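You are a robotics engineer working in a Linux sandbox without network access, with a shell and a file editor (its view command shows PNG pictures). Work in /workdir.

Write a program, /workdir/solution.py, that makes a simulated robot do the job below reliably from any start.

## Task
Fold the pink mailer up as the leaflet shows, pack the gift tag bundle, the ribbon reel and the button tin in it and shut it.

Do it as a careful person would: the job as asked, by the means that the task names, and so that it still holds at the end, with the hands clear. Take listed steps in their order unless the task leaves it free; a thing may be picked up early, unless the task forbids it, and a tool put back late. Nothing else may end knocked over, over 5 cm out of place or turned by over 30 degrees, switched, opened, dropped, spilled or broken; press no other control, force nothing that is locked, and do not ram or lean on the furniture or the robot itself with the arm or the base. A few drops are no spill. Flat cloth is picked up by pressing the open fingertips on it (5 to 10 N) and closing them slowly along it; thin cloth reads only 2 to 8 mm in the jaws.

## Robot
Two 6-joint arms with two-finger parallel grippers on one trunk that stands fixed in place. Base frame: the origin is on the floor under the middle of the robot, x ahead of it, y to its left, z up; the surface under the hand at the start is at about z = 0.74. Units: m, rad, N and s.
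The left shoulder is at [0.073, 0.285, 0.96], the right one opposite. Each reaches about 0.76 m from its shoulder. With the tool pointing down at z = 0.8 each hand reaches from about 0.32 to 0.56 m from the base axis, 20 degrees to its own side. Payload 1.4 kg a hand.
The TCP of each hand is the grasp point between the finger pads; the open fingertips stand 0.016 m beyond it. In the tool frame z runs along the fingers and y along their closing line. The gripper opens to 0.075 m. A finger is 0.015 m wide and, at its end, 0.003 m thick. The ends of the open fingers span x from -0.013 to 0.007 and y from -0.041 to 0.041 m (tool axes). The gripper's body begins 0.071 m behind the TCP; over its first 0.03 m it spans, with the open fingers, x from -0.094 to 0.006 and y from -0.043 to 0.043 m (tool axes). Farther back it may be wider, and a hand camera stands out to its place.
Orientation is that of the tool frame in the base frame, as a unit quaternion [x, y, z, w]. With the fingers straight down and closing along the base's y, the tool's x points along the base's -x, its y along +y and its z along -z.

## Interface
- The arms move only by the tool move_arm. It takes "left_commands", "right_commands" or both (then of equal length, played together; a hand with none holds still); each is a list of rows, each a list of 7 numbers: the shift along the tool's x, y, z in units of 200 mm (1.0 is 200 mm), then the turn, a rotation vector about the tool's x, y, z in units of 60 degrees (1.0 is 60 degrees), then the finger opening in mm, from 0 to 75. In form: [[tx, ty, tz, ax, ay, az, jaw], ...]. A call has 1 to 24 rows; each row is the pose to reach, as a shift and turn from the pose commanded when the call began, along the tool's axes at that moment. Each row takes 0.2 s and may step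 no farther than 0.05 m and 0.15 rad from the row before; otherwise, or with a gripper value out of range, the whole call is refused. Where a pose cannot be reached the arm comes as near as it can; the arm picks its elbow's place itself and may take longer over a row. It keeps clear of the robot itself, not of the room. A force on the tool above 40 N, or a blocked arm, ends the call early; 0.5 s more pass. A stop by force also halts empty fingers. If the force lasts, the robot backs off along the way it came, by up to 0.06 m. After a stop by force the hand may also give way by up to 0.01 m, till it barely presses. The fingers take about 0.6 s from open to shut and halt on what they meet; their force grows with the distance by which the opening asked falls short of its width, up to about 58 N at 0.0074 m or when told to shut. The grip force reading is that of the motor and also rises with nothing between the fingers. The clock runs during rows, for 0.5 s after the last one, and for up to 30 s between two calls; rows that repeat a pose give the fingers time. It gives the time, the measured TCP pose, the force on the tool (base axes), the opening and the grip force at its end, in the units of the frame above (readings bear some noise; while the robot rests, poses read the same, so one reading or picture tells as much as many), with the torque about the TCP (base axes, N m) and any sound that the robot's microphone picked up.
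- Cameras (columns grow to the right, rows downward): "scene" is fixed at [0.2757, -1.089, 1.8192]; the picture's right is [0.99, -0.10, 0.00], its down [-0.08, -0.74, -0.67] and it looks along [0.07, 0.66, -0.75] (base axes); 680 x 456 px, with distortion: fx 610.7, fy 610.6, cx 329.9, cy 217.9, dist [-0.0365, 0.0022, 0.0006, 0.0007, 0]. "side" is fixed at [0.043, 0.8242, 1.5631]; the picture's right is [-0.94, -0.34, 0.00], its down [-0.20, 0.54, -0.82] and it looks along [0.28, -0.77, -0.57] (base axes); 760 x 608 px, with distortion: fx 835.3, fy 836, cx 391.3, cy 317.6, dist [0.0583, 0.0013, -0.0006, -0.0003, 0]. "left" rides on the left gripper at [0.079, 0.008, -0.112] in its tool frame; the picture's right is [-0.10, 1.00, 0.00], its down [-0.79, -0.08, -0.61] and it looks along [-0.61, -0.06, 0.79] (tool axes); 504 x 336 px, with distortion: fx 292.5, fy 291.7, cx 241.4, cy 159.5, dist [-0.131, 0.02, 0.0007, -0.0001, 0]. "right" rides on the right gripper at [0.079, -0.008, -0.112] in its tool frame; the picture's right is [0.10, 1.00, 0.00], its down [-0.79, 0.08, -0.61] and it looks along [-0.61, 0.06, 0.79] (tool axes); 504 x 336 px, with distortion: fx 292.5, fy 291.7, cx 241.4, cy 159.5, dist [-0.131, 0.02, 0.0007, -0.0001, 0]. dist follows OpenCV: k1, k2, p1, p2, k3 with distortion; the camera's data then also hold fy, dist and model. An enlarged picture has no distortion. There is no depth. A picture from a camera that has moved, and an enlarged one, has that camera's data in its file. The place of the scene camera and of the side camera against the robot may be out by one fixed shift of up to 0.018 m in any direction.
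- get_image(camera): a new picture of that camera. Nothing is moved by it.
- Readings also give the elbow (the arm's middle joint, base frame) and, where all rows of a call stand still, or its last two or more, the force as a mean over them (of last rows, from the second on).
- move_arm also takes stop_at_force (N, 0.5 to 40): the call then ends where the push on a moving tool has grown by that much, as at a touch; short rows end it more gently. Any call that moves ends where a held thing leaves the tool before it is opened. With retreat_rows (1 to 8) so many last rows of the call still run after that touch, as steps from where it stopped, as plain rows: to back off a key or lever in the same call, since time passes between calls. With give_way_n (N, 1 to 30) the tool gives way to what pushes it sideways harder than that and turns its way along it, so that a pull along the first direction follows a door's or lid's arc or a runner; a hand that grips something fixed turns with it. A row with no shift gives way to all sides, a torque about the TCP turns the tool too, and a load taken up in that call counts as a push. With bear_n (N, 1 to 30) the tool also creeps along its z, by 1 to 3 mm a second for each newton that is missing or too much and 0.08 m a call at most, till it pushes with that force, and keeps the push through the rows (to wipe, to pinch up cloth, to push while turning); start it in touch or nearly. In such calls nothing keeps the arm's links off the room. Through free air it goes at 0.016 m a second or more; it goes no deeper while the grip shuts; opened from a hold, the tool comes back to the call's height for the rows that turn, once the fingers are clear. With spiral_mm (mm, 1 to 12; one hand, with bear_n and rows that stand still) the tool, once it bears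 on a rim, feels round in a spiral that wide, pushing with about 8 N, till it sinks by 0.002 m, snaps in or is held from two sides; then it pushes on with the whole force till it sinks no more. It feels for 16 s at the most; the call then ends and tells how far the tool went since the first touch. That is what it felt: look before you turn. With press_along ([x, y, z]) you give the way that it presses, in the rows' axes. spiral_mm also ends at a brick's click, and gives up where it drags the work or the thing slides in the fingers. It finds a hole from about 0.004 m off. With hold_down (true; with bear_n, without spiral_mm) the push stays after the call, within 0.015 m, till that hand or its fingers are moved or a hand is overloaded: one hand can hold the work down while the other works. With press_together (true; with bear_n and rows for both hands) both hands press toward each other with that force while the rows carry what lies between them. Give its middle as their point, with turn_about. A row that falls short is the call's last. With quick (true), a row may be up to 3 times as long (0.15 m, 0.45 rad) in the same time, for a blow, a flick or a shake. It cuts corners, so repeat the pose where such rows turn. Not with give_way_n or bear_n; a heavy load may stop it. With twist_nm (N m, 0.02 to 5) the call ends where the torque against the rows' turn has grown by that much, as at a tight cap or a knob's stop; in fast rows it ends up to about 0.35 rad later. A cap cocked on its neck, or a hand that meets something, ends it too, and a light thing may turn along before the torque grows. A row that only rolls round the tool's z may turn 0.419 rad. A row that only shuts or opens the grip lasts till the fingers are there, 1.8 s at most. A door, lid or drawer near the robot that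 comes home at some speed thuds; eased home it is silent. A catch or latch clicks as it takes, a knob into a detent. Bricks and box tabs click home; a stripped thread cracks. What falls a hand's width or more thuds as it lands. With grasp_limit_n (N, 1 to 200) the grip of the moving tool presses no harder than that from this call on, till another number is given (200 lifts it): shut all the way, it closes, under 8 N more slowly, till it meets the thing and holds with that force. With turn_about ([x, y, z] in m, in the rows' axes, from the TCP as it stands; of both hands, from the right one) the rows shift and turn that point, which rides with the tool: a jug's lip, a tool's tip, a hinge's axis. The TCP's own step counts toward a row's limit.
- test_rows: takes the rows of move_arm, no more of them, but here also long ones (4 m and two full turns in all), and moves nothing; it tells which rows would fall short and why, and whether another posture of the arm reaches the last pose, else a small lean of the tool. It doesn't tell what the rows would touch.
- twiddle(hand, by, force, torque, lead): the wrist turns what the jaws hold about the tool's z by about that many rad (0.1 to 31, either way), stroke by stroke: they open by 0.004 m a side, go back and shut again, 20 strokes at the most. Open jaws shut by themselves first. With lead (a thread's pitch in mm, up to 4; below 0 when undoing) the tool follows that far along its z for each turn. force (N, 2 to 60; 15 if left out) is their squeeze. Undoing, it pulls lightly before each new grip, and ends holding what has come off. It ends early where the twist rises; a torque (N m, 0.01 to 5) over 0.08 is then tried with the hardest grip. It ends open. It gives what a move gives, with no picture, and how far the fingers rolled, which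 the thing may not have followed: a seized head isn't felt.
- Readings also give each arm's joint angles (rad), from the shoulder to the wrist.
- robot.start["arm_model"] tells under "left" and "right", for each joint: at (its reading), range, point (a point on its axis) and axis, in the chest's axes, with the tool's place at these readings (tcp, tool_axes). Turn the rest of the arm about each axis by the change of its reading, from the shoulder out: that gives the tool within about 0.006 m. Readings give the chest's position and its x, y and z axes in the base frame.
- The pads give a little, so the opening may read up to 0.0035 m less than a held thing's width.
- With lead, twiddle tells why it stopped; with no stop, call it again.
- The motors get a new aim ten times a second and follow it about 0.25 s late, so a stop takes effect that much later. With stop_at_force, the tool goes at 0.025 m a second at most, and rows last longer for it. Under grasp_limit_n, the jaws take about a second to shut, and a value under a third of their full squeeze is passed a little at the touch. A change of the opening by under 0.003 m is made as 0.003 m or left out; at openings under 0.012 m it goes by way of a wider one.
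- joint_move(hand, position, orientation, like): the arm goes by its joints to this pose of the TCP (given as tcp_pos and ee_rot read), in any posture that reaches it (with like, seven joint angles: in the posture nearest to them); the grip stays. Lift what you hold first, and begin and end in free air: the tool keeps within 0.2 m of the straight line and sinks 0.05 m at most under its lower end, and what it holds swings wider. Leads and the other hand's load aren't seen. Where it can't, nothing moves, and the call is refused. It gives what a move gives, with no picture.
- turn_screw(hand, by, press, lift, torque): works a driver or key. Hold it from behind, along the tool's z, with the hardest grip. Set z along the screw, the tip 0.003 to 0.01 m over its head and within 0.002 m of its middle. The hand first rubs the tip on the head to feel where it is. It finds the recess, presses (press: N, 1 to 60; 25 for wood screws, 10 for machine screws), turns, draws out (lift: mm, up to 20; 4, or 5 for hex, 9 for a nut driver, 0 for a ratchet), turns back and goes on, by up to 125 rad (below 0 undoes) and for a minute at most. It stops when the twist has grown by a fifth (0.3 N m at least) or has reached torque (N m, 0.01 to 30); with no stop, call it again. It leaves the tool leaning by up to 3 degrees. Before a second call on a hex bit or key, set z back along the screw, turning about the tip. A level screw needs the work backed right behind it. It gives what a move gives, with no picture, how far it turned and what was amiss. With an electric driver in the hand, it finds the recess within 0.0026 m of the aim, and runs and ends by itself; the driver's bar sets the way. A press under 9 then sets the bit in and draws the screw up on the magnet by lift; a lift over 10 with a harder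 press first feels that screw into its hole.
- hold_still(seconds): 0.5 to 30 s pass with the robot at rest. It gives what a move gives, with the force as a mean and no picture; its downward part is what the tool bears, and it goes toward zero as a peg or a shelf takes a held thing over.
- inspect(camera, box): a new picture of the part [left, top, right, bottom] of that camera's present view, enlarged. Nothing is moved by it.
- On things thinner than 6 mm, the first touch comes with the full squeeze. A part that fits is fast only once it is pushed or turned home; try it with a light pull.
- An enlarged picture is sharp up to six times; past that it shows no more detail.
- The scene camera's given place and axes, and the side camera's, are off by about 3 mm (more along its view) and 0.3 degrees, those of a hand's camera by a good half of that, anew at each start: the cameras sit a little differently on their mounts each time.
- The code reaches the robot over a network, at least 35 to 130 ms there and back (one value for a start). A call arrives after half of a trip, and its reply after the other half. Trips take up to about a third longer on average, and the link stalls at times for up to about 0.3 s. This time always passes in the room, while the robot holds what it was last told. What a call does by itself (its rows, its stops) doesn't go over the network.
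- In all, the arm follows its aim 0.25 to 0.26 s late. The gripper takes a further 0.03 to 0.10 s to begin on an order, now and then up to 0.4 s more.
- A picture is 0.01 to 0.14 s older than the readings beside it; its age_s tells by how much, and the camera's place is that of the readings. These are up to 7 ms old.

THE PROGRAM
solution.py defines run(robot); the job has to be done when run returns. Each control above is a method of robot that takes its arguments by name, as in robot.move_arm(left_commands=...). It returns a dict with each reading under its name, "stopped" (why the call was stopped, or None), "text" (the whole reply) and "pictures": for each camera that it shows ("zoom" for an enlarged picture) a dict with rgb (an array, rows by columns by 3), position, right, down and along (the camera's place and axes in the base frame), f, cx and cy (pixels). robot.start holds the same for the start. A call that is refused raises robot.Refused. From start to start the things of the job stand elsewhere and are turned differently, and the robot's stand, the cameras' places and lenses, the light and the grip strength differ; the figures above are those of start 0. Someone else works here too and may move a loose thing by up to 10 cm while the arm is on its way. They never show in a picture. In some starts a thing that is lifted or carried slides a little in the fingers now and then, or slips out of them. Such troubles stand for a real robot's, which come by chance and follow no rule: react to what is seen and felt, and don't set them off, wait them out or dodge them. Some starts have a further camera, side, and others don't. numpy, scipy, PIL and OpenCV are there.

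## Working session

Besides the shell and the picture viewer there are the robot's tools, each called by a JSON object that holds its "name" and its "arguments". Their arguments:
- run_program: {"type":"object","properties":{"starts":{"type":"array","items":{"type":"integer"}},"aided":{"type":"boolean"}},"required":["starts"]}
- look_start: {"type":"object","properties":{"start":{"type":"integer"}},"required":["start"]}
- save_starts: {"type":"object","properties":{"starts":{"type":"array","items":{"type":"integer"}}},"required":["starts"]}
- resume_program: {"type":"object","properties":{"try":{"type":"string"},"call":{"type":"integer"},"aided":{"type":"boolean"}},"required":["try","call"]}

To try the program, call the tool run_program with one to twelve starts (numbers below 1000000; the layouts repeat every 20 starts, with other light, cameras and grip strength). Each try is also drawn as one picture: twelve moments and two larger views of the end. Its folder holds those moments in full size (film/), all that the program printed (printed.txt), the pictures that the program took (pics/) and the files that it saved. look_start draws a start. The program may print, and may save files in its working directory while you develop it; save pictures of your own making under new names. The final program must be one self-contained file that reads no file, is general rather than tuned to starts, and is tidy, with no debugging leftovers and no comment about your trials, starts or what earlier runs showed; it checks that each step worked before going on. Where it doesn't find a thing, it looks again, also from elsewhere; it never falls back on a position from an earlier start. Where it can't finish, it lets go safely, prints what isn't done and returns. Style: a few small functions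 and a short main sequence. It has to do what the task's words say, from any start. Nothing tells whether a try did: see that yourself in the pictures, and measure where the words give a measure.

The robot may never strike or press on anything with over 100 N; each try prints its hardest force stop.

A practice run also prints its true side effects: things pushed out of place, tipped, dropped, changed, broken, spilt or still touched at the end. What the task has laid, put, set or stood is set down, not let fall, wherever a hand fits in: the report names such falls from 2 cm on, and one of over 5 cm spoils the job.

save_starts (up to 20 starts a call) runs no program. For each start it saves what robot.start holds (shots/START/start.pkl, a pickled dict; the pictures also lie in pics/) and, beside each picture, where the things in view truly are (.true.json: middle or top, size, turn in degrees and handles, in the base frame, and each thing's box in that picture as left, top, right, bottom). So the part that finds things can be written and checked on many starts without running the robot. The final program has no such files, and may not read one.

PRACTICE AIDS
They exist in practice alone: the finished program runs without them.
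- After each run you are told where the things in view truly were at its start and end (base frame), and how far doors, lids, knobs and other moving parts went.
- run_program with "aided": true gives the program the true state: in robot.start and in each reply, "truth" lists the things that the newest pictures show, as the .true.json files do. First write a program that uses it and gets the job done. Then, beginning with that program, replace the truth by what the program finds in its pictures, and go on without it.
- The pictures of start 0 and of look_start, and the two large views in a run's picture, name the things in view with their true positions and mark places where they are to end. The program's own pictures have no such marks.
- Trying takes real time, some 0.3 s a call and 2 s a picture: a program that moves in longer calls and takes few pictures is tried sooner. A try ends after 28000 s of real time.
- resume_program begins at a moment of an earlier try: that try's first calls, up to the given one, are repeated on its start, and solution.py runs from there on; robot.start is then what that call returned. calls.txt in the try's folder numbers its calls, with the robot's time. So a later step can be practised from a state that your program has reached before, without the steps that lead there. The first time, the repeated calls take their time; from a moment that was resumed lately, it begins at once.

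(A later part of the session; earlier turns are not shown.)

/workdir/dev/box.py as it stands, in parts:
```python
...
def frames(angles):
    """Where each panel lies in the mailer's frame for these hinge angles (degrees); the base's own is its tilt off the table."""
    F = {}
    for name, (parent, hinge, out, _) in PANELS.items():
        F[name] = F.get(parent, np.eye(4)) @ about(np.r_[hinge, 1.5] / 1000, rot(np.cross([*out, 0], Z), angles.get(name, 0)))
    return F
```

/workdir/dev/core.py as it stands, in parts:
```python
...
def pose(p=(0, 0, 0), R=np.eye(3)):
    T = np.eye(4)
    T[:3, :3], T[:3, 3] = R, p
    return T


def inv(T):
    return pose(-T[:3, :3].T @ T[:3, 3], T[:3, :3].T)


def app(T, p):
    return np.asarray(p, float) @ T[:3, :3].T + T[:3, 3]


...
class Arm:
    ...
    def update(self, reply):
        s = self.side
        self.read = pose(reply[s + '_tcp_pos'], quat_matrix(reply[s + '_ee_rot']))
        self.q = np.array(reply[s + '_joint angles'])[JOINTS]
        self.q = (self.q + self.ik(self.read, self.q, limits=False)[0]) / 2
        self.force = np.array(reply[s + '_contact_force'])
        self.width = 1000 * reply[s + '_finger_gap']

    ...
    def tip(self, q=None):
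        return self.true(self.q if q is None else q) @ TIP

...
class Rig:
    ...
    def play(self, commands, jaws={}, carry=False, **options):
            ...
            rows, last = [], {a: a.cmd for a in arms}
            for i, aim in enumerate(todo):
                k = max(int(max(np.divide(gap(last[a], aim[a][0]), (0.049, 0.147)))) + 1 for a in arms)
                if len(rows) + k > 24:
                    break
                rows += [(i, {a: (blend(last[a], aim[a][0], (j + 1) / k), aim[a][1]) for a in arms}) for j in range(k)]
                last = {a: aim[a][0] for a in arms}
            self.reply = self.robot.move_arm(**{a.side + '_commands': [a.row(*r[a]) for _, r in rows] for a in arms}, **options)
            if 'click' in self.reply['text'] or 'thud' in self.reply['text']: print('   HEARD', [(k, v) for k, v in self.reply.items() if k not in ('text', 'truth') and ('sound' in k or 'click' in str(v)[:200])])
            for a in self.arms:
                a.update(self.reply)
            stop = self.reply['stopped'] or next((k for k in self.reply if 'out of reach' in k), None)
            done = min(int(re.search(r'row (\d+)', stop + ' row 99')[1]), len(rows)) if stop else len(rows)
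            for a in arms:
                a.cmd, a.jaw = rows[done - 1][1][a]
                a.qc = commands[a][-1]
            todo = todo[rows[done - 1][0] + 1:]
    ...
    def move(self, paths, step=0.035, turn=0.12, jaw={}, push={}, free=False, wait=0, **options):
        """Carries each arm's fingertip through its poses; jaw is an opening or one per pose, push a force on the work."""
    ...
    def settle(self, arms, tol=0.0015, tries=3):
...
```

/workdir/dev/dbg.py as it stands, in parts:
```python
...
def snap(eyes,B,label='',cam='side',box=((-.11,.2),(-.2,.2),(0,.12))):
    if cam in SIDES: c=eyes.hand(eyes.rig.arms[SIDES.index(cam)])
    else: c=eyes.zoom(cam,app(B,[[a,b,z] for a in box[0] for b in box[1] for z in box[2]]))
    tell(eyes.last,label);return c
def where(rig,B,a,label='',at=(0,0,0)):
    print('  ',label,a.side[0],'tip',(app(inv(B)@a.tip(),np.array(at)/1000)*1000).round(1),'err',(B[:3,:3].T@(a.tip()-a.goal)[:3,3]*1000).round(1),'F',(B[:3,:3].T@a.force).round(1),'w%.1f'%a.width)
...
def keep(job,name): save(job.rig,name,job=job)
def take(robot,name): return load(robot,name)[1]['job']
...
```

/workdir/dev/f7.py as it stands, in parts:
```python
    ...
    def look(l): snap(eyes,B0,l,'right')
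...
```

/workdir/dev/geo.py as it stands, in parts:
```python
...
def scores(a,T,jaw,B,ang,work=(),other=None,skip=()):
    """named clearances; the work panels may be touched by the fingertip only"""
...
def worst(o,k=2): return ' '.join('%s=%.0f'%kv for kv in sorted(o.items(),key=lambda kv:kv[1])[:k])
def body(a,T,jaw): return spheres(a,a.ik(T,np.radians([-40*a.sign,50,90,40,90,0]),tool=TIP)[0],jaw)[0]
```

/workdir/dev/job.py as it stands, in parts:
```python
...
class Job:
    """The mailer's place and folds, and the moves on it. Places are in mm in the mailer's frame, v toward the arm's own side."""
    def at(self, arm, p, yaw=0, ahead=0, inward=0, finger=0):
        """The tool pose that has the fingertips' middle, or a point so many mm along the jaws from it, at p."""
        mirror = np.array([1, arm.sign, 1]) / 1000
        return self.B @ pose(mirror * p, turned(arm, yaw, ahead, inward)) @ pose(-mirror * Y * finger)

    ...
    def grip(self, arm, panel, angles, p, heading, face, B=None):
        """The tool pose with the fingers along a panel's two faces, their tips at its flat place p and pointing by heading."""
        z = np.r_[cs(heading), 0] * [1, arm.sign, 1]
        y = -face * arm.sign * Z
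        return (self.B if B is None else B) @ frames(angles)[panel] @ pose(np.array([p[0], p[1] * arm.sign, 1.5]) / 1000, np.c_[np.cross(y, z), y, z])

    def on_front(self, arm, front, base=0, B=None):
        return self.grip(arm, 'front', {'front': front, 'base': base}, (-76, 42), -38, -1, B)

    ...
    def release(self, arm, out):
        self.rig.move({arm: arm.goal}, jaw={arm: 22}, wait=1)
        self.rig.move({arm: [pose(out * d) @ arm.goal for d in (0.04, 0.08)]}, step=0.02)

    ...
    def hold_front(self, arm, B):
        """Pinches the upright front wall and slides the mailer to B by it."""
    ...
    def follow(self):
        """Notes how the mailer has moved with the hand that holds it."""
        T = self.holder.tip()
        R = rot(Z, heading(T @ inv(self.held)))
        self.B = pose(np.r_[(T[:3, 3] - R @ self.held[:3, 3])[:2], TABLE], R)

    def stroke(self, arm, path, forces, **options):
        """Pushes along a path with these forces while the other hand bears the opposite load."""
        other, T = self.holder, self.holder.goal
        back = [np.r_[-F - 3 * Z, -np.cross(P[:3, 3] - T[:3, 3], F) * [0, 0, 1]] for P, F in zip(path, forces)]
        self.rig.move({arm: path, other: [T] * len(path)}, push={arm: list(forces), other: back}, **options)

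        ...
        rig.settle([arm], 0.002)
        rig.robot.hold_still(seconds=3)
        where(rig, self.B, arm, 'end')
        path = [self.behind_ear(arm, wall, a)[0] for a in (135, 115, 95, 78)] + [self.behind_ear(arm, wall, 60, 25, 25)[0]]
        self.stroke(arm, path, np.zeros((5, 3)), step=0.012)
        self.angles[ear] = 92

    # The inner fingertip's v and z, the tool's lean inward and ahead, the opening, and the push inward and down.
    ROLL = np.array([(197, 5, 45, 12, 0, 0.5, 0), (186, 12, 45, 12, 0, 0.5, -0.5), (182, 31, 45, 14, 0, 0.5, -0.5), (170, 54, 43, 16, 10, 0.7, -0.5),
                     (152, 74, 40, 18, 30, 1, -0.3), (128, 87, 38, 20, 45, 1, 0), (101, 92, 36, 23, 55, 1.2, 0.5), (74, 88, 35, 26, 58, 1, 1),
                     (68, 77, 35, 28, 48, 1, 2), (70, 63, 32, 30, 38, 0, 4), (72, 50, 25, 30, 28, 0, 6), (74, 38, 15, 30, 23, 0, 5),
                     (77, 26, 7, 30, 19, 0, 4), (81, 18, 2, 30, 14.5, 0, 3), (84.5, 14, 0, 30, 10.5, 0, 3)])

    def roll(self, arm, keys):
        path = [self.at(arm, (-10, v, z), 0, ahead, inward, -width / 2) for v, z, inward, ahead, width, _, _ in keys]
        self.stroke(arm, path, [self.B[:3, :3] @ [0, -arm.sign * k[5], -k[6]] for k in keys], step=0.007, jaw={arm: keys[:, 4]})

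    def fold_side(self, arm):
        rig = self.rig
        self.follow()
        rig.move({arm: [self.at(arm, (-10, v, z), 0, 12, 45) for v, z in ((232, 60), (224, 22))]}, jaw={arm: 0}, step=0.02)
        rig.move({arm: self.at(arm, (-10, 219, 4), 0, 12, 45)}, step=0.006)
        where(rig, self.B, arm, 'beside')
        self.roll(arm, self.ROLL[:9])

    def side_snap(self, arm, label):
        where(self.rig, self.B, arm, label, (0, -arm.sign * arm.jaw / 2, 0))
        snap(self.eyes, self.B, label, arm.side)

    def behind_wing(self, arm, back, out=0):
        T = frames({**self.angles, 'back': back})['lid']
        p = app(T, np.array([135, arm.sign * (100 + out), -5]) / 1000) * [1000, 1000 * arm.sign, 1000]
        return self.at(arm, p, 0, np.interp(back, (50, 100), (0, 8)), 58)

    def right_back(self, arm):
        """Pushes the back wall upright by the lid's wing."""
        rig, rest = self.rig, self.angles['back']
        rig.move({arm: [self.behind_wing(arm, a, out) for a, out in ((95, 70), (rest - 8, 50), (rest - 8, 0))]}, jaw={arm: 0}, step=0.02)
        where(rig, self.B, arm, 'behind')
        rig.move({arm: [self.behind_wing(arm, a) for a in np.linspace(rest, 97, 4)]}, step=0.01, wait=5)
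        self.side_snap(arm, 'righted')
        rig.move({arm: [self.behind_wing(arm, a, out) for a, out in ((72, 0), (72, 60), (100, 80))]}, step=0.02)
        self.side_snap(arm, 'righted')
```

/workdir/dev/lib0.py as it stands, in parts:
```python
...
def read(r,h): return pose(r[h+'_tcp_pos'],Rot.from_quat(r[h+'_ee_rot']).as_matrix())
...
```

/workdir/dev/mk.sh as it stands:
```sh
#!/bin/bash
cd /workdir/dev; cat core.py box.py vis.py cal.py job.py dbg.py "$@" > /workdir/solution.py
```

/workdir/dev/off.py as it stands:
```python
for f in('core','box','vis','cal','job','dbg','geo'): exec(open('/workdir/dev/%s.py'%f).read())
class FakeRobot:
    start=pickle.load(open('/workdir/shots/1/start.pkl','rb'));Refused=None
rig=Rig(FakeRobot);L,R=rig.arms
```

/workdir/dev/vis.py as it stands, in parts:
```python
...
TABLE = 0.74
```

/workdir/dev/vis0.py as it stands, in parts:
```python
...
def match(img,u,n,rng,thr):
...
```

View /tmp/m.png

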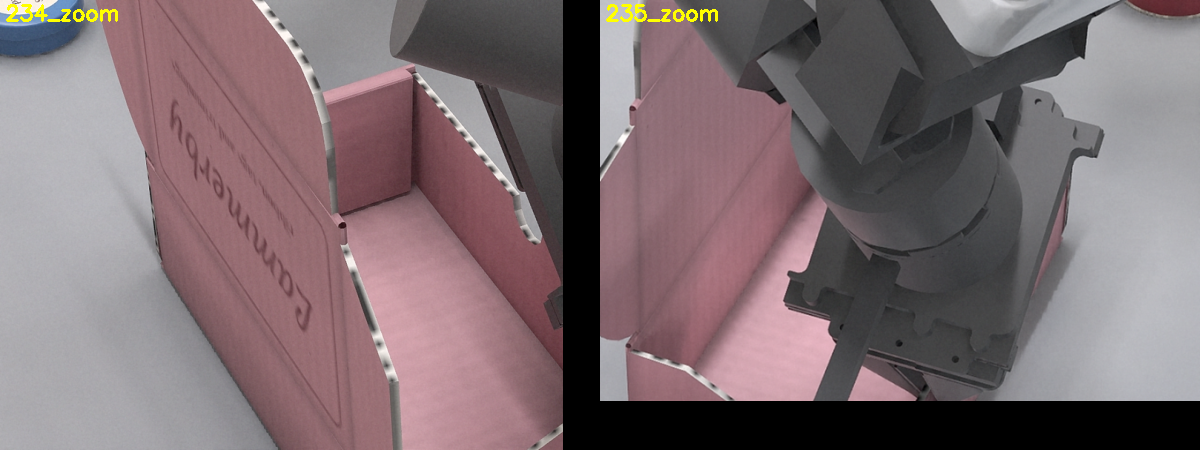

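```bash
cd /workdir/dev; python3 - <<'EOF'
s=open('core.py').read()
import re
i=s.index("            if 'click' in self.reply['text']");j=s.index('\n',i)
s=s[:i]+"            for k, v in self.reply.items():\n                if not re.match('left_|right_|clock|chest|text|truth|stopped|pictures|(left|right) joints', k): print('   HEARD', k, v)"+s[j:]
open('core.py','w').write(s)
EOF
cat > h1.py <<'EOF'
def run(robot):
    job=take(robot,'a6e');rig=job.rig;L,R=rig.arms;arm=R
    job.follow()
    P=lambda z,v=85.5:job.at(arm,(0,v,z),70,10,15)
    rig.move({arm:[P(110),P(75)]},jaw={arm:0},free=True);rig.settle([arm])
    rig.move({arm:P(60)},step=.005);job.side_snap(arm,'on')
    for f in (4,9,15):
        rig.move({arm:P(57)},push={arm:-f*Z},wait=3);job.side_snap(arm,'press%d'%f)
    rig.move({arm:[P(57),P(70),P(110)]},step=.02);job.side_snap(arm,'up')
    snap(job.eyes,job.B,'','side',((-.07,.07),(-.13,.0),(0,.06)))
EOF
./mk.sh h1.py
```

```text
(no output)
```

{"name": "resume_program", "arguments": {"try": "051_start13", "call": 188, "aided": true}}

```text
start 13: the program ran to its end; ended at 357 s after 15 calls; force stops 0; side effects: mailer front is still touched; picture: runs/052_start13/film.png
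truly, at the start (base frame, m): pink mailer middle [0.382, 0.0, 0.741], turned -118.0 degrees; gift tag bundle middle [0.508, 0.306, 0.748], turned 60.0 degrees; pink mailer inside top [0.386, -0.002, 0.743], turned -118.0 degrees; ribbon reel middle [0.377, -0.276, 0.748], turned -35.0 degrees; button tin middle [0.462, -0.257, 0.748], turned 83.0 degrees; pink mailer front wall middle [0.314, 0.037, 0.741], turned to 0.0 degrees (shut 90.0, open 0.0); pink mailer left front ear middle [0.368, 0.135, 0.741], turned to -0.0 degrees (shut 90.0, open 0.0); pink mailer right inner wall middle [0.297, -0.158, 0.741], turned to 0.0 degrees (shut 90.0, open 0.0); pink mailer right back ear middle [0.397, -0.135, 0.741], turned to 0.0 degrees (shut 90.0, open 0.0); pink mailer right wall top middle [0.311, -0.132, 0.741], turned to 0.0 degrees (shut 90.0, open 0.0); pink mailer left outer wall middle [0.439, 0.105, 0.741], turned to -0.0 degrees (shut 90.0, open 0.0); pink mailer right lid wing middle [0.471, -0.163, 0.741], turned to 0.0 degrees (shut 90.0, open 0.0); pink mailer right outer wall middle [0.325, -0.106, 0.741], turned to -0.0 degrees (shut 90.0, open 0.0); pink mailer left wall top middle [0.453, 0.132, 0.741], turned to -0.0 degrees (shut 90.0, open 0.0); pink mailer right front ear middle [0.262, -0.063, 0.741], turned to -0.0 degrees (shut 90.0, open 0.0); pink mailer left inner wall middle [0.467, 0.157, 0.741], turned to 0.0 degrees (shut 90.0, open 0.0)
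truly, at the end (base frame, m): pink mailer middle [0.417, 0.002, 0.741], turned -90.0 degrees; gift tag bundle middle [0.508, 0.306, 0.748], turned 60.0 degrees; pink mailer inside top [0.421, 0.002, 0.743], turned -90.0 degrees; ribbon reel middle [0.377, -0.276, 0.748], turned -35.0 degrees; button tin middle [0.462, -0.257, 0.748], turned 83.0 degrees; pink mailer left front ear middle [0.388, 0.09, 0.767], turned to 95.4 degrees (shut 90.0, open 0.0); pink mailer front wall middle [0.366, 0.002, 0.768], turned to 89.9 degrees (shut 90.0, open 0.0); pink mailer right lid wing middle [0.47, -0.099, 0.845], turned to 1.4 degrees (shut 90.0, open 0.0); pink mailer right wall top middle [0.417, -0.088, 0.794], turned to 94.9 degrees (shut 90.0, open 0.0); pink mailer left back ear middle [0.447, 0.092, 0.767], turned to 89.8 degrees (shut 90.0, open 0.0); pink mailer right inner wall middle [0.417, -0.084, 0.768], turned to 84.3 degrees (shut 90.0, open 0.0); pink mailer right outer wall middle [0.418, -0.092, 0.768], turned to 89.5 degrees (shut 90.0, open 0.0); pink mailer left outer wall middle [0.417, 0.122, 0.742], turned to 0.6 degrees (shut 90.0, open 0.0); pink mailer right front ear middle [0.388, -0.088, 0.767], turned to 89.4 degrees (shut 90.0, open 0.0); pink mailer right back ear middle [0.447, -0.088, 0.767], turned to 89.4 degrees (shut 90.0, open 0.0); pink mailer lid middle [0.471, 0.002, 0.844], turned to 1.1 degrees (shut 90.0, open 0.0)
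truly, parts that move: pink mailer front wall turns from 90 (shut) to 0 (open) degrees: 0 at the start, 0 to 90.1 on the way, 89.9 at the end; pink mailer left front ear turns from 90 (shut) to 0 (open) degrees: -0 at the start, -0 to 95.4 on the way, 95.4 at the end; pink mailer right inner wall turns from 90 (shut) to 0 (open) degrees: 0 at the start, 0 to 102.3 on the way, 84.3 at the end; pink mailer right back ear turns from 90 (shut) to 0 (open) degrees: 0 at the start, 0 to 89.5 on the way, 89.4 at the end; pink mailer right wall top turns from 90 (shut) to 0 (open) degrees: 0 at the start, 0 to 94.9 on the way, 94.9 at the end; pink mailer left outer wall turns from 90 (shut) to 0 (open) degrees: -0 at the start, -0 to 0.6 on the way, 0.6 at the end; pink mailer right lid wing turns from 90 (shut) to 0 (open) degrees: 0 at the start, 0 to 1.4 on the way, 1.4 at the end; pink mailer right outer wall turns from 90 (shut) to 0 (open) degrees: -0 at the start, -0 to 89.7 on the way, 89.5 at the end
   on r tip [  0.4 -84.2  62.2] err [0.4 1.3 2.2] F [-0.1 -0.1  3.1] w0.0
[on] box (417.0 2.0 0.0) tilt 0 z 1 Lbaea=90 Lfrea=95 Rbaea=89 Rfrea=89 Rin=100 Rliwi=1 Rou=90 Rto=79 fr=90 li=1
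   HEARD heard click
   press4 r tip [  2.1 -84.9  59.9] err [2.1 0.6 2.9] F [ 0.  -0.2  8.5] w0.0
[press4] box (417.0 2.0 0.0) tilt 0 z 1 Lbaea=90 Lfrea=95 Rbaea=89 Rfrea=89 Rin=98 Rliwi=1 Rou=90 Rto=81 fr=90 li=1
   press9 r tip [  0.6 -84.8  59. ] err [0.6 0.7 2. ] F [-2.3 -0.7 11.7] w0.0
[press9] box (417.0 2.0 0.0) tilt 0 z 1 Lbaea=90 Lfrea=95 Rbaea=89 Rfrea=89 Rin=96 Rliwi=1 Rou=90 Rto=83 fr=90 li=1
   press15 r tip [ -0.5 -85.   57. ] err [-0.5  0.5 -0. ] F [-4.8 -2.3 19.4] w0.0
[press15] box (417.0 2.0 0.0) tilt 0 z 1 Lbaea=90 Lfrea=95 Rbaea=89 Rfrea=89 Rin=84 Rliwi=1 Rou=90 Rto=95 fr=90 li=1
   up r tip [  4.  -82.9 109.9] err [ 4.   2.6 -0.1] F [-0.3 -0.6 -4.1] w0.0
[up] box (417.0 2.0 0.0) tilt 0 z 1 Lbaea=90 Lfrea=95 Rbaea=89 Rfrea=89 Rin=84 Rliwi=1 Rou=90 Rto=95 fr=90 li=1
[] box (417.0 2.0 0.0) tilt 0 z 1 Lbaea=90 Lfrea=95 Rbaea=89 Rfrea=89 Rin=84 Rliwi=1 Rou=90 Rto=95 fr=90 li=1
```

```bash
cd /workdir; cd dev; python3 - <<'EOF'
s=open('job.py').read()
i=s.index("    ROLL = np.array(");j=s.index("    def side_snap")
s=s[:i]+'''    ROLL = np.array([(197, 5, 45, 12, 0, 0.5, 0), (186, 12, 45, 12, 0, 0.5, -0.5), (182, 31, 45, 14, 0, 0.5, -0.5), (170, 54, 43, 16, 10, 0.7, -0.5),
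                     (152, 74, 40, 18, 30, 1, -0.3), (128, 87, 38, 20, 45, 1, 0), (101, 94, 36, 23, 57, 1.2, 0.5), (72, 94, 35, 26, 63, 1, 1),
                     (56, 80, 35, 28, 58, 1, 1), (48, 62, 32, 30, 56, 0, 1), (48, 44, 22, 30, 51, 0, 1), (55, 27, 11, 30, 41, 0, 1),
                     (64, 16, 4, 30, 32, 0, 0.5), (74, 14, 0, 30, 21, 0, -0.5), (84.7, 14, 0, 30, 10, 0, -0.5)])

    def roll(self, arm, keys):
        path = [self.at(arm, (-6, v, z), 0, ahead, inward, -width / 2) for v, z, inward, ahead, width, _, _ in keys]
        self.stroke(arm, path, [self.B[:3, :3] @ [0, -arm.sign * k[5], -k[6]] for k in keys], step=0.007, jaw={arm: keys[:, 4]})

    def fold_side(self, arm):
        rig = self.rig
        self.follow()
        rig.move({arm: [self.at(arm, (-6, v, z), 0, 12, 45) for v, z in ((232, 60), (224, 22))]}, jaw={arm: 0}, step=0.02)
        rig.move({arm: self.at(arm, (-6, 219, 4), 0, 12, 45)}, step=0.006)
        where(rig, self.B, arm, 'beside')
        self.roll(arm, self.ROLL[:9]); self.side_snap(arm, 'over')
        self.roll(arm, self.ROLL[9:13]); self.side_snap(arm, 'down')
        self.roll(arm, self.ROLL[13:14]); self.side_snap(arm, 'in')
        self.roll(arm, self.ROLL[14:]); self.side_snap(arm, 'in')
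        rig.move({arm: arm.goal}, jaw={arm: 0}, wait=2); self.side_snap(arm, 'squeezed')
        rig.move({arm: arm.goal}, jaw={arm: 24}, wait=1)
        rig.move({arm: [pose([0, 0, z]) @ arm.goal for z in (0.05, 0.075)]}, step=0.02)
        self.seat_tab(arm)

    def seat_tab(self, arm):
        rig = self.rig

        def over(z):
            return self.at(arm, (0, 85.5, z), 70, 10, 15)
        self.follow()
        rig.move({arm: [over(90), over(72)]}, jaw={arm: 0}, free=True)
        rig.settle([arm])
        rig.move({arm: over(59)}, step=0.005)
        rig.move({arm: over(57)}, push={arm: -12 * Z}, wait=3); self.side_snap(arm, 'pressed')
        rig.move({arm: [over(z) for z in (57, 70, 110)]}, step=0.02)

'''+s[j:]
open('job.py','w').write(s)
EOF
cat > h2.py <<'EOF'
def run(robot):
    job=take(robot,'a6e');rig=job.rig;L,R=rig.arms
    job.seat_tab(R)
    rig.move({R:job.at(R,(-50,150,120),60,0,35)},free=True)
    job.release(L,Z)
    rig.move({L:job.at(L,(-50,170,110),20,10,30)},free=True)
    job.look([L,R])
    job.hold_front(R,pose([.42,0,TABLE]))
    job.look([L]);job.held=inv(job.B)@R.tip()
    job.fold_side(L)
    rig.move({L:job.at(L,(-50,170,110),20,10,30)},free=True)
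    job.look([L])
    keep(job,'a7')
    snap(job.eyes,job.B,'','side',((-.07,.07),(-.13,.13),(0,.2)))
    snap(job.eyes,job.B,'','scene',((-.07,.07),(-.13,.13),(0,.2)))
EOF
./mk.sh h2.py
```

```text
(no output)
```

{"name": "resume_program", "arguments": {"try": "051_start13", "call": 188, "aided": true}}

```text
start 13: the program ran to its end; ended at 403 s after 46 calls; force stops 0; side effects: mailer front is still touched; picture: runs/053_start13/film.png
truly, at the start (base frame, m): pink mailer middle [0.382, 0.0, 0.741], turned -118.0 degrees; gift tag bundle middle [0.508, 0.306, 0.748], turned 60.0 degrees; pink mailer inside top [0.386, -0.002, 0.743], turned -118.0 degrees; ribbon reel middle [0.377, -0.276, 0.748], turned -35.0 degrees; button tin middle [0.462, -0.257, 0.748], turned 83.0 degrees; pink mailer front wall middle [0.314, 0.037, 0.741], turned to 0.0 degrees (shut 90.0, open 0.0); pink mailer left front ear middle [0.368, 0.135, 0.741], turned to -0.0 degrees (shut 90.0, open 0.0); pink mailer right inner wall middle [0.297, -0.158, 0.741], turned to 0.0 degrees (shut 90.0, open 0.0); pink mailer right back ear middle [0.397, -0.135, 0.741], turned to 0.0 degrees (shut 90.0, open 0.0); pink mailer right wall top middle [0.311, -0.132, 0.741], turned to 0.0 degrees (shut 90.0, open 0.0); pink mailer left outer wall middle [0.439, 0.105, 0.741], turned to -0.0 degrees (shut 90.0, open 0.0); pink mailer right lid wing middle [0.471, -0.163, 0.741], turned to 0.0 degrees (shut 90.0, open 0.0); pink mailer right outer wall middle [0.325, -0.106, 0.741], turned to -0.0 degrees (shut 90.0, open 0.0); pink mailer left wall top middle [0.453, 0.132, 0.741], turned to -0.0 degrees (shut 90.0, open 0.0); pink mailer right front ear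 middle [0.262, -0.063, 0.741], turned to -0.0 degrees (shut 90.0, open 0.0); pink mailer left inner wall middle [0.467, 0.157, 0.741], turned to 0.0 degrees (shut 90.0, open 0.0)
truly, at the end (base frame, m): pink mailer middle [0.413, 0.001, 0.741], turned -90.0 degrees; gift tag bundle middle [0.508, 0.306, 0.748], turned 60.0 degrees; pink mailer inside top [0.417, 0.001, 0.743], turned -90.0 degrees; ribbon reel middle [0.377, -0.276, 0.748], turned -35.0 degrees; button tin middle [0.462, -0.257, 0.748], turned 83.0 degrees; pink mailer front wall middle [0.361, 0.0, 0.768], turned to 90.2 degrees (shut 90.0, open 0.0); pink mailer right inner wall middle [0.413, -0.086, 0.768], turned to 85.9 degrees (shut 90.0, open 0.0); pink mailer right wall top middle [0.413, -0.089, 0.794], turned to 93.3 degrees (shut 90.0, open 0.0); pink mailer right outer wall middle [0.413, -0.093, 0.768], turned to 89.5 degrees (shut 90.0, open 0.0); pink mailer right back ear middle [0.443, -0.089, 0.767], turned to 89.4 degrees (shut 90.0, open 0.0); pink mailer left inner wall middle [0.412, 0.106, 0.804], turned to 40.5 degrees (shut 90.0, open 0.0); pink mailer left wall top middle [0.412, 0.128, 0.785], turned to 53.8 degrees (shut 90.0, open 0.0); pink mailer back wall middle [0.465, 0.001, 0.768], turned to 88.9 degrees (shut 90.0, open 0.0); pink mailer left lid wing middle [0.468, 0.102, 0.845], turned to -7.9 degrees (shut 90.0, open 0.0); pink mailer left outer wall middle [0.412, 0.111, 0.762], turned to 49.7 degrees (shut 90.0, open 0.0); pink mailer left front ear middle [0.383, 0.091, 0.767], turned to 89.2 degrees (shut 90.0, open 0.0)
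truly, parts that move: pink mailer front wall turns from 90 (shut) to 0 (open) degrees: 0 at the start, 0 to 90.7 on the way, 90.2 at the end; pink mailer left front ear turns from 90 (shut) to 0 (open) degrees: -0 at the start, -0 to 95.4 on the way, 89.2 at the end; pink mailer right inner wall turns from 90 (shut) to 0 (open) degrees: 0 at the start, 0 to 100.6 on the way, 85.9 at the end; pink mailer right back ear turns from 90 (shut) to 0 (open) degrees: 0 at the start, 0 to 89.4 on the way, 89.4 at the end; pink mailer right wall top turns from 90 (shut) to 0 (open) degrees: 0 at the start, 0 to 93.6 on the way, 93.3 at the end; pink mailer left outer wall turns from 90 (shut) to 0 (open) degrees: -0 at the start, -0 to 90.5 on the way, 49.7 at the end; pink mailer right lid wing turns from 90 (shut) to 0 (open) degrees: 0 at the start, 0 to 1.4 on the way, 1.3 at the end; pink mailer right outer wall turns from 90 (shut) to 0 (open) degrees: -0 at the start, -0 to 89.6 on the way, 89.5 at the end
D heard click
   pressed r tip [ -0.2 -84.2  57.9] err [-0.2  1.3  0.9] F [ 0.9  0.6 16.8] w0.0
[pressed] box (417.0 2.0 0.0) tilt 0 z 2 Lbaea=90 Lfrea=95 Rbaea=89 Rin=86 Rliwi=1 Rou=90 Rto=94 ba=88 fr=90 li=1
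[look] box (417.0 2.0 0.0) tilt 0 z 1 Lbaea=90 Lfrea=95 Lin=14 Lliwi=-8 Lto=1 Rbaea=89 Rin=86 Rliwi=1 Rou=90 Rto=94
     fit-true (-0.4 -0.1 0.4) moved (-3.1 0.5 1.1) tipfix [[0.1, -2.2, -2.4], [0.2, 2.3, 1.7]] [382 828]
   around r tip [-51.9 -42.7  25.8] err [-0.5 -0.7 -0.4] F [ 1.2 -1.2  3.1] w26.0
   shut r tip [-49.1 -41.4  26.8] err [2.3 0.6 0.6] F [-0.9 -2.5  1.1] w2.2
[look] box (417.0 2.0 0.0) tilt 0 z 2 Lfrea=95 Lin=14 Lliwi=-8 Lto=1 Rbaea=89 Rin=86 Rliwi=1 Rou=90 Rto=94 ba=89 fr=90
     fit-true (0.0 -0.2 0.2) moved (1.1 2.2 0.2) tipfix [[-0.4, -0.4, 2.1]] [321 440]
   beside l tip [ -5.5 220.3   2.9] err [ 0.5  1.3 -1.1] F [-0.7  0.6  3.5] w0.0
   over l tip [-6.3 57.3 79.8] err [-0.7  1.4 -0.3] F [0.4 3.1 5.6] w58.1
[over] box (415.0 1.0 0.0) tilt 0 z 1 Lbaea=90 Lfrea=95 Lin=37 Lliwi=-8 Lou=90 Lto=24 Rin=86 Rou=90 Rto=94 fr=90 li=1
   down l tip [ 3.2 60.8 26.5] err [ 9.1 -3.2 10.2] F [-5.2  5.5  4.9] w32.3
[down] box (415.0 0.0 0.0) tilt 0 z 1 Lbaea=90 Lfrea=95 Lin=44 Lliwi=-8 Lou=90 Lto=99 Rin=86 Rou=90 Rto=94 ba=89 fr=90
   in l tip [ 3.5 70.7 23.6] err [ 9.3 -3.3  9.5] F [-3.5  7.2  3.4] w22.0
[in] box (415.0 0.0 0.0) tilt 0 z 1 Lbaea=90 Lfrea=93 Lin=60 Lliwi=-8 Lou=90 Lto=98 Rin=86 Rou=90 Rto=94 ba=89 fr=90
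   in l tip [ 3.9 78.6 23.1] err [ 9.8 -6.1  8.9] F [-0.6 -0.1  9.3] w18.5
[in] box (415.0 0.0 0.0) tilt 0 z 1 Lbaea=90 Lfrea=93 Lin=77 Lliwi=-8 Lou=90 Lto=86 Rin=86 Rou=90 Rto=94 ba=89 fr=90
   squeezed l tip [ 2.8 82.3 22.9] err [ 8.8 -7.4  8.9] F [1.  1.9 9.4] w18.0
[squeezed] box (415.0 0.0 0.0) tilt 0 z 1 Lbaea=90 Lfrea=93 Lin=80 Lliwi=-8 Lou=90 Lto=84 Rin=86 Rou=90 Rto=94 ba=89 fr=90
   pressed l tip [ 1.  83.6 55.4] err [ 1.  -1.9 -1.6] F [ 1.1 -1.3 16.9] w0.0
[pressed] box (413.0 1.0 0.0) tilt 0 z 2 Lbaea=89 Lfrea=89 Lin=52 Lliwi=-8 Lou=49 Lto=69 Rin=86 Rou=90 Rto=93 fr=90
[look] box (413.0 1.0 0.0) tilt 0 z 1 Lfrea=89 Lin=40 Lliwi=-8 Lou=50 Lto=54 Rin=86 Rliwi=1 Rou=90 Rto=93 ba=89 fr=90
     fit-true (0.9 0.9 0.5) moved (-0.4 1.5 0.1) tipfix [[-0.1, -0.4, 1.8]] [211 379]
CHECKPOINT a7 call 232
[] box (413.0 1.0 0.0) tilt 0 z 1 Lfrea=89 Lin=40 Lliwi=-8 Lou=50 Lto=54 Rfrea=89 Rin=86 Rou=90 Rto=93 ba=89 fr=90
[] box (413.0 1.0 0.0) tilt 0 z 1 Lfrea=89 Lin=40 Lliwi=-8 Lou=50 Lto=54 Rbaea=89 Rin=86 Rou=90 Rto=93 ba=89 fr=90
```

```bash
cd /workdir; cd dev; python3 - <<'EOF'
s=open('job.py').read()
i=s.index("    ROLL = np.array(");j=s.index("    def roll")
s=s[:i]+'''    ROLL = np.array([(197, 5, 45, 12, 0, 0.5, 0), (186, 12, 45, 12, 0, 0.5, -0.5), (182, 31, 45, 14, 0, 0.5, -0.5), (171, 55, 43, 16, 10, 0.7, -0.5),
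                     (154, 77, 40, 18, 30, 1, -0.3), (130, 91, 38, 20, 47, 1, 0), (101, 98, 36, 23, 60, 1.2, 0.5), (70, 98, 35, 26, 67, 1, 1),
                     (52, 83, 35, 28, 63, 1, 1.5), (44, 63, 32, 30, 60, 0, 2), (44, 43, 20, 30, 54, 0, 2.5), (50, 25, 7, 30, 45, 0, 2.5),
                     (55, 13, -3, 30, 41, 0, 2), (64, 10, -3, 30, 32, 0, 0), (75, 10, 1, 30, 20, 0, -0.5), (84.7, 11, 4, 30, 10, 0, -0.5)])

'''+s[j:]
i=s.index("        self.roll(arm, self.ROLL[9:13])");j=s.index("        rig.move({arm: arm.goal}, jaw={arm: 0}, wait=2); self.side_snap(arm, 'squeezed')")
s=s[:i]+'''        self.roll(arm, self.ROLL[9:12]); self.side_snap(arm, 'down')
        for i in range(12, 16): self.roll(arm, self.ROLL[i:i + 1]); self.side_snap(arm, 'in')
'''+s[j:]
open('job.py','w').write(s)
EOF
sed -i "s/    job.fold_side(L)/    keep(job,'a6f');job.fold_side(L)/" h2.py; ./mk.sh h2.py
```

```text
(no output)
```

{"name": "resume_program", "arguments": {"try": "051_start13", "call": 188, "aided": true}}

```text
start 13: the program ran to its end; ended at 406 s after 51 calls; force stops 0; side effects: mailer front is still touched; picture: runs/054_start13/film.png
truly, at the start (base frame, m): pink mailer middle [0.382, 0.0, 0.741], turned -118.0 degrees; gift tag bundle middle [0.508, 0.306, 0.748], turned 60.0 degrees; pink mailer inside top [0.386, -0.002, 0.743], turned -118.0 degrees; ribbon reel middle [0.377, -0.276, 0.748], turned -35.0 degrees; button tin middle [0.462, -0.257, 0.748], turned 83.0 degrees; pink mailer front wall middle [0.314, 0.037, 0.741], turned to 0.0 degrees (shut 90.0, open 0.0); pink mailer left front ear middle [0.368, 0.135, 0.741], turned to -0.0 degrees (shut 90.0, open 0.0); pink mailer right inner wall middle [0.297, -0.158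, 0.741], turned to 0.0 degrees (shut 90.0, open 0.0); pink mailer right back ear middle [0.397, -0.135, 0.741], turned to 0.0 degrees (shut 90.0, open 0.0); pink mailer right wall top middle [0.311, -0.132, 0.741], turned to 0.0 degrees (shut 90.0, open 0.0); pink mailer left outer wall middle [0.439, 0.105, 0.741], turned to -0.0 degrees (shut 90.0, open 0.0); pink mailer right lid wing middle [0.471, -0.163, 0.741], turned to 0.0 degrees (shut 90.0, open 0.0); pink mailer right outer wall middle [0.325, -0.106, 0.741], turned to -0.0 degrees (shut 90.0, open 0.0); pink mailer left wall top middle [0.453, 0.132, 0.741], turned to -0.0 degrees (shut 90.0, open 0.0); pink mailer right front ear middle [0.262, -0.063, 0.741], turned to -0.0 degrees (shut 90.0, open 0.0); pink mailer left inner wall middle [0.467, 0.157, 0.741], turned to 0.0 degrees (shut 90.0, open 0.0)
truly, at the end (base frame, m): pink mailer middle [0.415, 0.001, 0.741], turned -90.0 degrees; gift tag bundle middle [0.508, 0.306, 0.748], turned 60.0 degrees; pink mailer inside top [0.419, 0.001, 0.743], turned -90.0 degrees; ribbon reel middle [0.377, -0.276, 0.748], turned -35.0 degrees; button tin middle [0.462, -0.257, 0.748], turned 83.0 degrees; pink mailer front wall middle [0.363, 0.002, 0.768], turned to 90.0 degrees (shut 90.0, open 0.0); pink mailer right inner wall middle [0.414, -0.085, 0.768], turned to 85.6 degrees (shut 90.0, open 0.0); pink mailer right wall top middle [0.414, -0.089, 0.794], turned to 93.6 degrees (shut 90.0, open 0.0); pink mailer right outer wall middle [0.414, -0.092, 0.768], turned to 89.5 degrees (shut 90.0, open 0.0); pink mailer right back ear middle [0.443, -0.089, 0.767], turned to 89.4 degrees (shut 90.0, open 0.0); pink mailer back wall middle [0.466,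 0.001, 0.768], turned to 89.3 degrees (shut 90.0, open 0.0); pink mailer left wall top middle [0.415, 0.091, 0.795], turned to 87.1 degrees (shut 90.0, open 0.0); pink mailer left lid wing middle [0.47, 0.102, 0.845], turned to -7.9 degrees (shut 90.0, open 0.0); pink mailer left front ear middle [0.386, 0.091, 0.767], turned to 89.4 degrees (shut 90.0, open 0.0); pink mailer right lid wing middle [0.466, -0.1, 0.845], turned to 1.3 degrees (shut 90.0, open 0.0); pink mailer lid middle [0.467, 0.001, 0.844], turned to 0.6 degrees (shut 90.0, open 0.0)
truly, parts that move: pink mailer front wall turns from 90 (shut) to 0 (open) degrees: 0 at the start, 0 to 90 on the way, 90 at the end; pink mailer left front ear turns from 90 (shut) to 0 (open) degrees: -0 at the start, -0 to 95.4 on the way, 89.4 at the end; pink mailer right inner wall turns from 90 (shut) to 0 (open) degrees: 0 at the start, 0 to 100.6 on the way, 85.6 at the end; pink mailer right back ear turns from 90 (shut) to 0 (open) degrees: 0 at the start, 0 to 89.4 on the way, 89.4 at the end; pink mailer right wall top turns from 90 (shut) to 0 (open) degrees: 0 at the start, 0 to 93.6 on the way, 93.6 at the end; pink mailer left outer wall turns from 90 (shut) to 0 (open) degrees: -0 at the start, -0 to 90.5 on the way, 89.5 at the end; pink mailer right lid wing turns from 90 (shut) to 0 (open) degrees: 0 at the start, 0 to 1.4 on the way, 1.3 at the end; pink mailer right outer wall turns from 90 (shut) to 0 (open) degrees: -0 at the start, -0 to 89.6 on the way, 89.5 at the end
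ut r tip [-49.  -40.4  27.4] err [2.3 1.6 1.2] F [ 2.9  0.2 -0.9] w2.2
[look] box (416.0 3.0 0.0) tilt 0 z 2 Lfrea=95 Lin=14 Lliwi=-8 Lto=1 Rbaea=89 Rin=86 Rliwi=1 Rou=90 Rto=94 ba=89 fr=90
     fit-true (0.4 -0.7 0.3) moved (0.5 2.7 0.3) tipfix [[-0.5, -0.4, 1.0]] [319 441]
CHECKPOINT a6f call 208
   beside l tip [ -2.2 220.1   4.8] err [3.8 1.1 0.8] F [0.4 0.7 3.6] w0.0
   over l tip [-7.6 54.3 80. ] err [-2.2  2.5 -2.9] F [0.5 3.7 5.1] w64.2
[over] box (416.0 1.0 0.0) tilt 0 z 1 Lbaea=90 Lfrea=95 Lin=38 Lliwi=-8 Lou=90 Lto=24 Rin=86 Rou=90 Rto=94 fr=90 li=1
   down l tip [-5.2 49.9 26.2] err [ 0.9 -0.1  1. ] F [-4.8  4.4  2.6] w42.7
[down] box (415.0 1.0 0.0) tilt 0 z 1 Lbaea=90 Lfrea=93 Lin=37 Lliwi=-8 Lou=89 Lto=97 Rin=86 Rou=90 Rto=94 ba=89 fr=90
   in l tip [-5.4 53.4 15.4] err [ 0.6 -1.6  2.3] F [-4.1  5.5  4.1] w40.9
[in] box (415.0 1.0 0.0) tilt 0 z 1 Lbaea=90 Lfrea=91 Lin=47 Lliwi=-8 Lou=89 Lto=98 Rin=86 Rou=90 Rto=94 ba=89 fr=90
   in l tip [-4.5 64.1 11.8] err [1.4 0.1 2. ] F [ 0.7 -2.3  3.1] w31.0
[in] box (415.0 1.0 0.0) tilt 0 z 1 Lbaea=90 Lfrea=91 Lin=56 Lliwi=-8 Lou=90 Lto=99 Rin=86 Rou=90 Rto=94 ba=89 fr=90
STOP stopped in row 1 (left hand): the held thing left the tool; the commanded pose is now the measured one
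   in l tip [-2.6 73.4 11.6] err [ 3.5 -1.6  1.6] F [ 4.3 -5.  -3. ] w18.7
[in] box (416.0 -1.0 -1.0) tilt 0 z 1 Lbaea=89 Lfrea=89 Lin=91 Lliwi=-8 Lou=89 Lto=78 Rin=86 Rou=90 Rto=94 ba=89 fr=90
   in l tip [-3.7 82.8 11.8] err [ 2.3 -1.9  0.8] F [ 4.4 -6.4 -0.7] w10.3
[in] box (416.0 0.0 0.0) tilt 0 z 2 Lbaea=90 Lfrea=90 Lin=104 Lliwi=-8 Lou=90 Lto=76 Rin=86 Rou=90 Rto=94 ba=89 fr=90
   squeezed l tip [-4.2 88.6 11.1] err [ 1.6 -1.1  0.4] F [-0.3 -3.1  0.1] w9.2
[squeezed] box (415.0 1.0 -1.0) tilt 0 z 2 Lbaea=89 Lfrea=89 Lin=103 Lliwi=-8 Lou=90 Lto=77 Rin=86 Rou=90 Rto=94 ba=89 fr=90
   HEARD heard click
   pressed l tip [ 0.9 84.1 56.5] err [ 0.9 -1.4 -0.5] F [ 1.8 -1.2 11.9] w0.0
[pressed] box (415.0 1.0 0.0) tilt 0 z 1 Lbaea=89 Lfrea=89 Lin=93 Lliwi=-8 Lou=90 Lto=87 Rin=86 Rou=90 Rto=94 fr=90
[look] box (415.0 1.0 0.0) tilt 0 z 1 Lfrea=89 Lliwi=-8 Lou=90 Lto=87 Rin=86 Rliwi=1 Rou=90 Rto=94 ba=89 fr=90
     fit-true (1.5 0.1 -0.0) moved (2.9 -0.4 -0.3) tipfix [[-0.3, -0.0, 1.6]] [222 433]
CHECKPOINT a7 call 237
[] box (415.0 1.0 0.0) tilt 0 z 1 Lfrea=89 Lliwi=-8 Lto=87 Rfrea=89 Rin=86 Rliwi=1 Rou=90 Rto=94 ba=89 fr=90
[] box (415.0 1.0 0.0) tilt 0 z 1 Lfrea=89 Lliwi=-8 Lto=87 Rbaea=89 Rin=86 Rliwi=1 Rou=90 Rto=94 ba=89 fr=90
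```

```bash
cd /workdir
cd dev; cat > /tmp/w.py <<'EOF'
exec(open('/workdir/dev/off.py').read())
job=Job();job.rig=rig;job.B=B=pose([.42,0,TABLE])
tray={'front':90,'back':89.5};
for t in 'LR': tray.update({'front ear'+t:90,'back ear'+t:90,'outer'+t:90,'top'+t:90,'inner'+t:90})
job.angles=tray
H=body(R,job.on_front(R,90),3)
print('holder wide side dir',(-job.on_front(R,90)[:3,0]).round(2),'z',job.on_front(R,90)[:3,2].round(2))
for yaw in (-62,0,60,90):
  for inward in (40,55):
    s=''
    for a in (-18,0,45,90,130,160):
        ang={**tray,'wingL':a,'lid':6*np.cos(np.radians(a))*(a>10)}
        p=app(frames(ang)['wingL'],np.array([151,118,-4])/1000)*1000
        best=max(((min(o.values()),ah,o) for ah in range(-15,50,5) for o in [scores(L,job.at(L,p,yaw,ah,inward),0,B,ang,work=('wingL',),other=H)]),key=lambda x:x[0])
        s+=' | %d: ah%d %s'%(a,best[1],worst(best[2],1))
    print(yaw,inward,s)
EOF
python3 /tmp/w.py
```

```text
holder wide side dir [-0.    0.79  0.62] z [ 0.    0.62 -0.79]
-62 40  | -18: ah-15 wingL:finger=8 | 0: ah-15 wingL:finger=10 | 45: ah-15 wingL:finger=16 | 90: ah45 wingL:finger=17 | 130: ah45 wingL:finger=22 | 160: ah45 lid:finger=8
-62 55  | -18: ah45 wingL:finger=8 | 0: ah-15 wingL:finger=10 | 45: ah-15 wingL:finger=18 | 90: ah20 wingL:finger=20 | 130: ah45 lid:finger=17 | 160: ah45 lid:finger=1
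0 40  | -18: ah-10 wingL:finger=7 | 0: ah-10 wingL:finger=9 | 45: ah-15 wingL:finger=16 | 90: ah40 wingL:finger=18 | 130: ah45 wingL:finger=15 | 160: ah45 lid:finger=9
0 55  | -18: ah-15 wingL:finger=7 | 0: ah-15 wingL:finger=10 | 45: ah-15 wingL:finger=18 | 90: ah25 wingL:finger=21 | 130: ah45 wingL:finger=16 | 160: ah45 lid:finger=4
60 40  | -18: ah-10 wingL:finger=7 | 0: ah-15 wingL:finger=10 | 45: ah-15 wingL:finger=18 | 90: ah45 wingL:finger=9 | 130: ah45 wingL:finger=15 | 160: ah35 lid:finger=14
60 55  | -18: ah-15 wingL:finger=9 | 0: ah-15 wingL:finger=11 | 45: ah-15 wingL:finger=19 | 90: ah45 wingL:finger=14 | 130: ah45 wingL:finger=19 | 160: ah30 lid:finger=13
90 40  | -18: ah45 wingL:finger=8 | 0: ah-15 wingL:finger=11 | 45: ah-15 wingL:finger=11 | 90: ah45 wingL:finger=11 | 130: ah45 wingL:finger=19 | 160: ah15 lid:finger=12
90 55  | -18: ah-15 wingL:finger=9 | 0: ah-15 wingL:finger=12 | 45: ah-15 wingL:finger=15 | 90: ah45 wingL:finger=15 | 130: ah45 wingL:finger=22 | 160: ah15 lid:finger=12
```

```bash
cd /workdir/dev; cat > /tmp/w0.py <<'EOF'
exec(open('/workdir/dev/off.py').read())
job=Job();job.rig=rig;job.B=B=pose([.42,0,TABLE])
tray={'front':90,'back':89.5};
for t in 'LR': tray.update({'front ear'+t:90,'back ear'+t:90,'outer'+t:90,'top'+t:90,'inner'+t:90})
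job.angles=tray
EOF
cat > /tmp/w.py <<'EOF'
exec(open('/tmp/w0.py').read())
tray.update(wingL=90,wingR=90)
HS={'front':body(R,job.on_front(R,90),3),'side':body(R,job.at(R,(-25,89.7,25),0,30,0),10)}
for hn,H in HS.items():
 for hd in (-170,-155,-142,-125):
  for face in (1,-1):
    s=''
    for a in (0,30,60,80,95):
        ang={**tray,'flap':a}
        o=scores(L,job.grip(L,'flap',ang,(224,35),hd,face),3,B,ang,skip=('flap',),other=H)
        s+=' | %d: %s'%(a,worst(o,1))
    print(hn,hd,face,s)
print('lid P3')
for hd in (-180,-165,-150,-135):
  for face in (1,-1):
    s=''
    for a in (0,30,60,75):
        ang={**tray,'flap':178,'lid':a}
        o=scores(L,job.grip(L,'lid',ang,(170,20),hd,face)@pose([0,0.0015*face,0]),6,B,ang,skip=('flap','lid'))
        s+=' | %d: %s'%(a,worst(o,1))
    print(hd,face,s)
EOF
python3 /tmp/w.py
```

```text
front -170 1  | 0: ik=-54 | 30: arm:finger=-9 | 60: arm:finger=-18 | 80: arm:rail=-40 | 95: ik=-59
front -170 -1  | 0: ik=-52 | 30: ik=-54 | 60: J6=5 | 80: arm:cam=-3 | 95: ik=-64
front -155 1  | 0: lid:finger=16 | 30: lid:finger=16 | 60: arm:finger=3 | 80: arm:finger=-17 | 95: ik=-63
front -155 -1  | 0: J6=2 | 30: J6=2 | 60: J6=13 | 80: J4=5 | 95: ik=-64
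front -142 1  | 0: lid:finger=15 | 30: lid:finger=15 | 60: lid:finger=15 | 80: arm:finger=1 | 95: ik=-64
front -142 -1  | 0: J6=4 | 30: J6=6 | 60: lid:finger=13 | 80: ik=-51 | 95: ik=-63
front -125 1  | 0: lid:finger=13 | 30: lid:finger=13 | 60: lid:finger=14 | 80: ik=-52 | 95: ik=-109
front -125 -1  | 0: J6=3 | 30: lid:finger=8 | 60: wingL:finger=6 | 80: wingL:finger=1 | 95: ik=-58
side -170 1  | 0: ik=-54 | 30: arm:finger=-45 | 60: arm:finger=-39 | 80: arm:rail=-19 | 95: ik=-59
side -170 -1  | 0: ik=-52 | 30: ik=-54 | 60: arm:cam=-0 | 80: J4=9 | 95: ik=-64
side -155 1  | 0: lid:finger=16 | 30: arm:finger=-22 | 60: arm:finger=-19 | 80: arm:finger=4 | 95: ik=-63
side -155 -1  | 0: J6=2 | 30: J6=2 | 60: J6=13 | 80: J4=5 | 95: ik=-64
side -142 1  | 0: lid:finger=15 | 30: arm:finger=2 | 60: arm:finger=5 | 80: J4=5 | 95: ik=-64
side -142 -1  | 0: J6=4 | 30: J6=6 | 60: lid:finger=13 | 80: ik=-51 | 95: ik=-63
side -125 1  | 0: lid:finger=13 | 30: lid:finger=13 | 60: lid:finger=14 | 80: ik=-52 | 95: ik=-109
side -125 -1  | 0: J6=3 | 30: lid:finger=8 | 60: wingL:finger=6 | 80: wingL:finger=1 | 95: ik=-58
lid P3
-180 1  | 0: ik=-55 | 30: wingR:finger=37 | 60: slab=29 | 75: slab=-21
-180 -1  | 0: ik=-57 | 30: ik=-61 | 60: ik=-56 | 75: slab=-30
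-165 1  | 0: J4=19 | 30: wingL:finger=46 | 60: slab=12 | 75: slab=-32
-165 -1  | 0: ik=-53 | 30: ik=-55 | 60: J6=2 | 75: ik=-55
-150 1  | 0: wingL:finger=33 | 30: wingL:finger=33 | 60: slab=4 | 75: ik=-55
-150 -1  | 0: wingL:finger=-3 | 30: wingL:finger=-3 | 60: wingL:finger=-3 | 75: ik=-59
-135 1  | 0: wingL:finger=18 | 30: wingL:finger=18 | 60: slab=6 | 75: ik=-59
-135 -1  | 0: wingL:finger=-8 | 30: wingL:finger=-8 | 60: wingL:finger=-8 | 75: ik=-59
```

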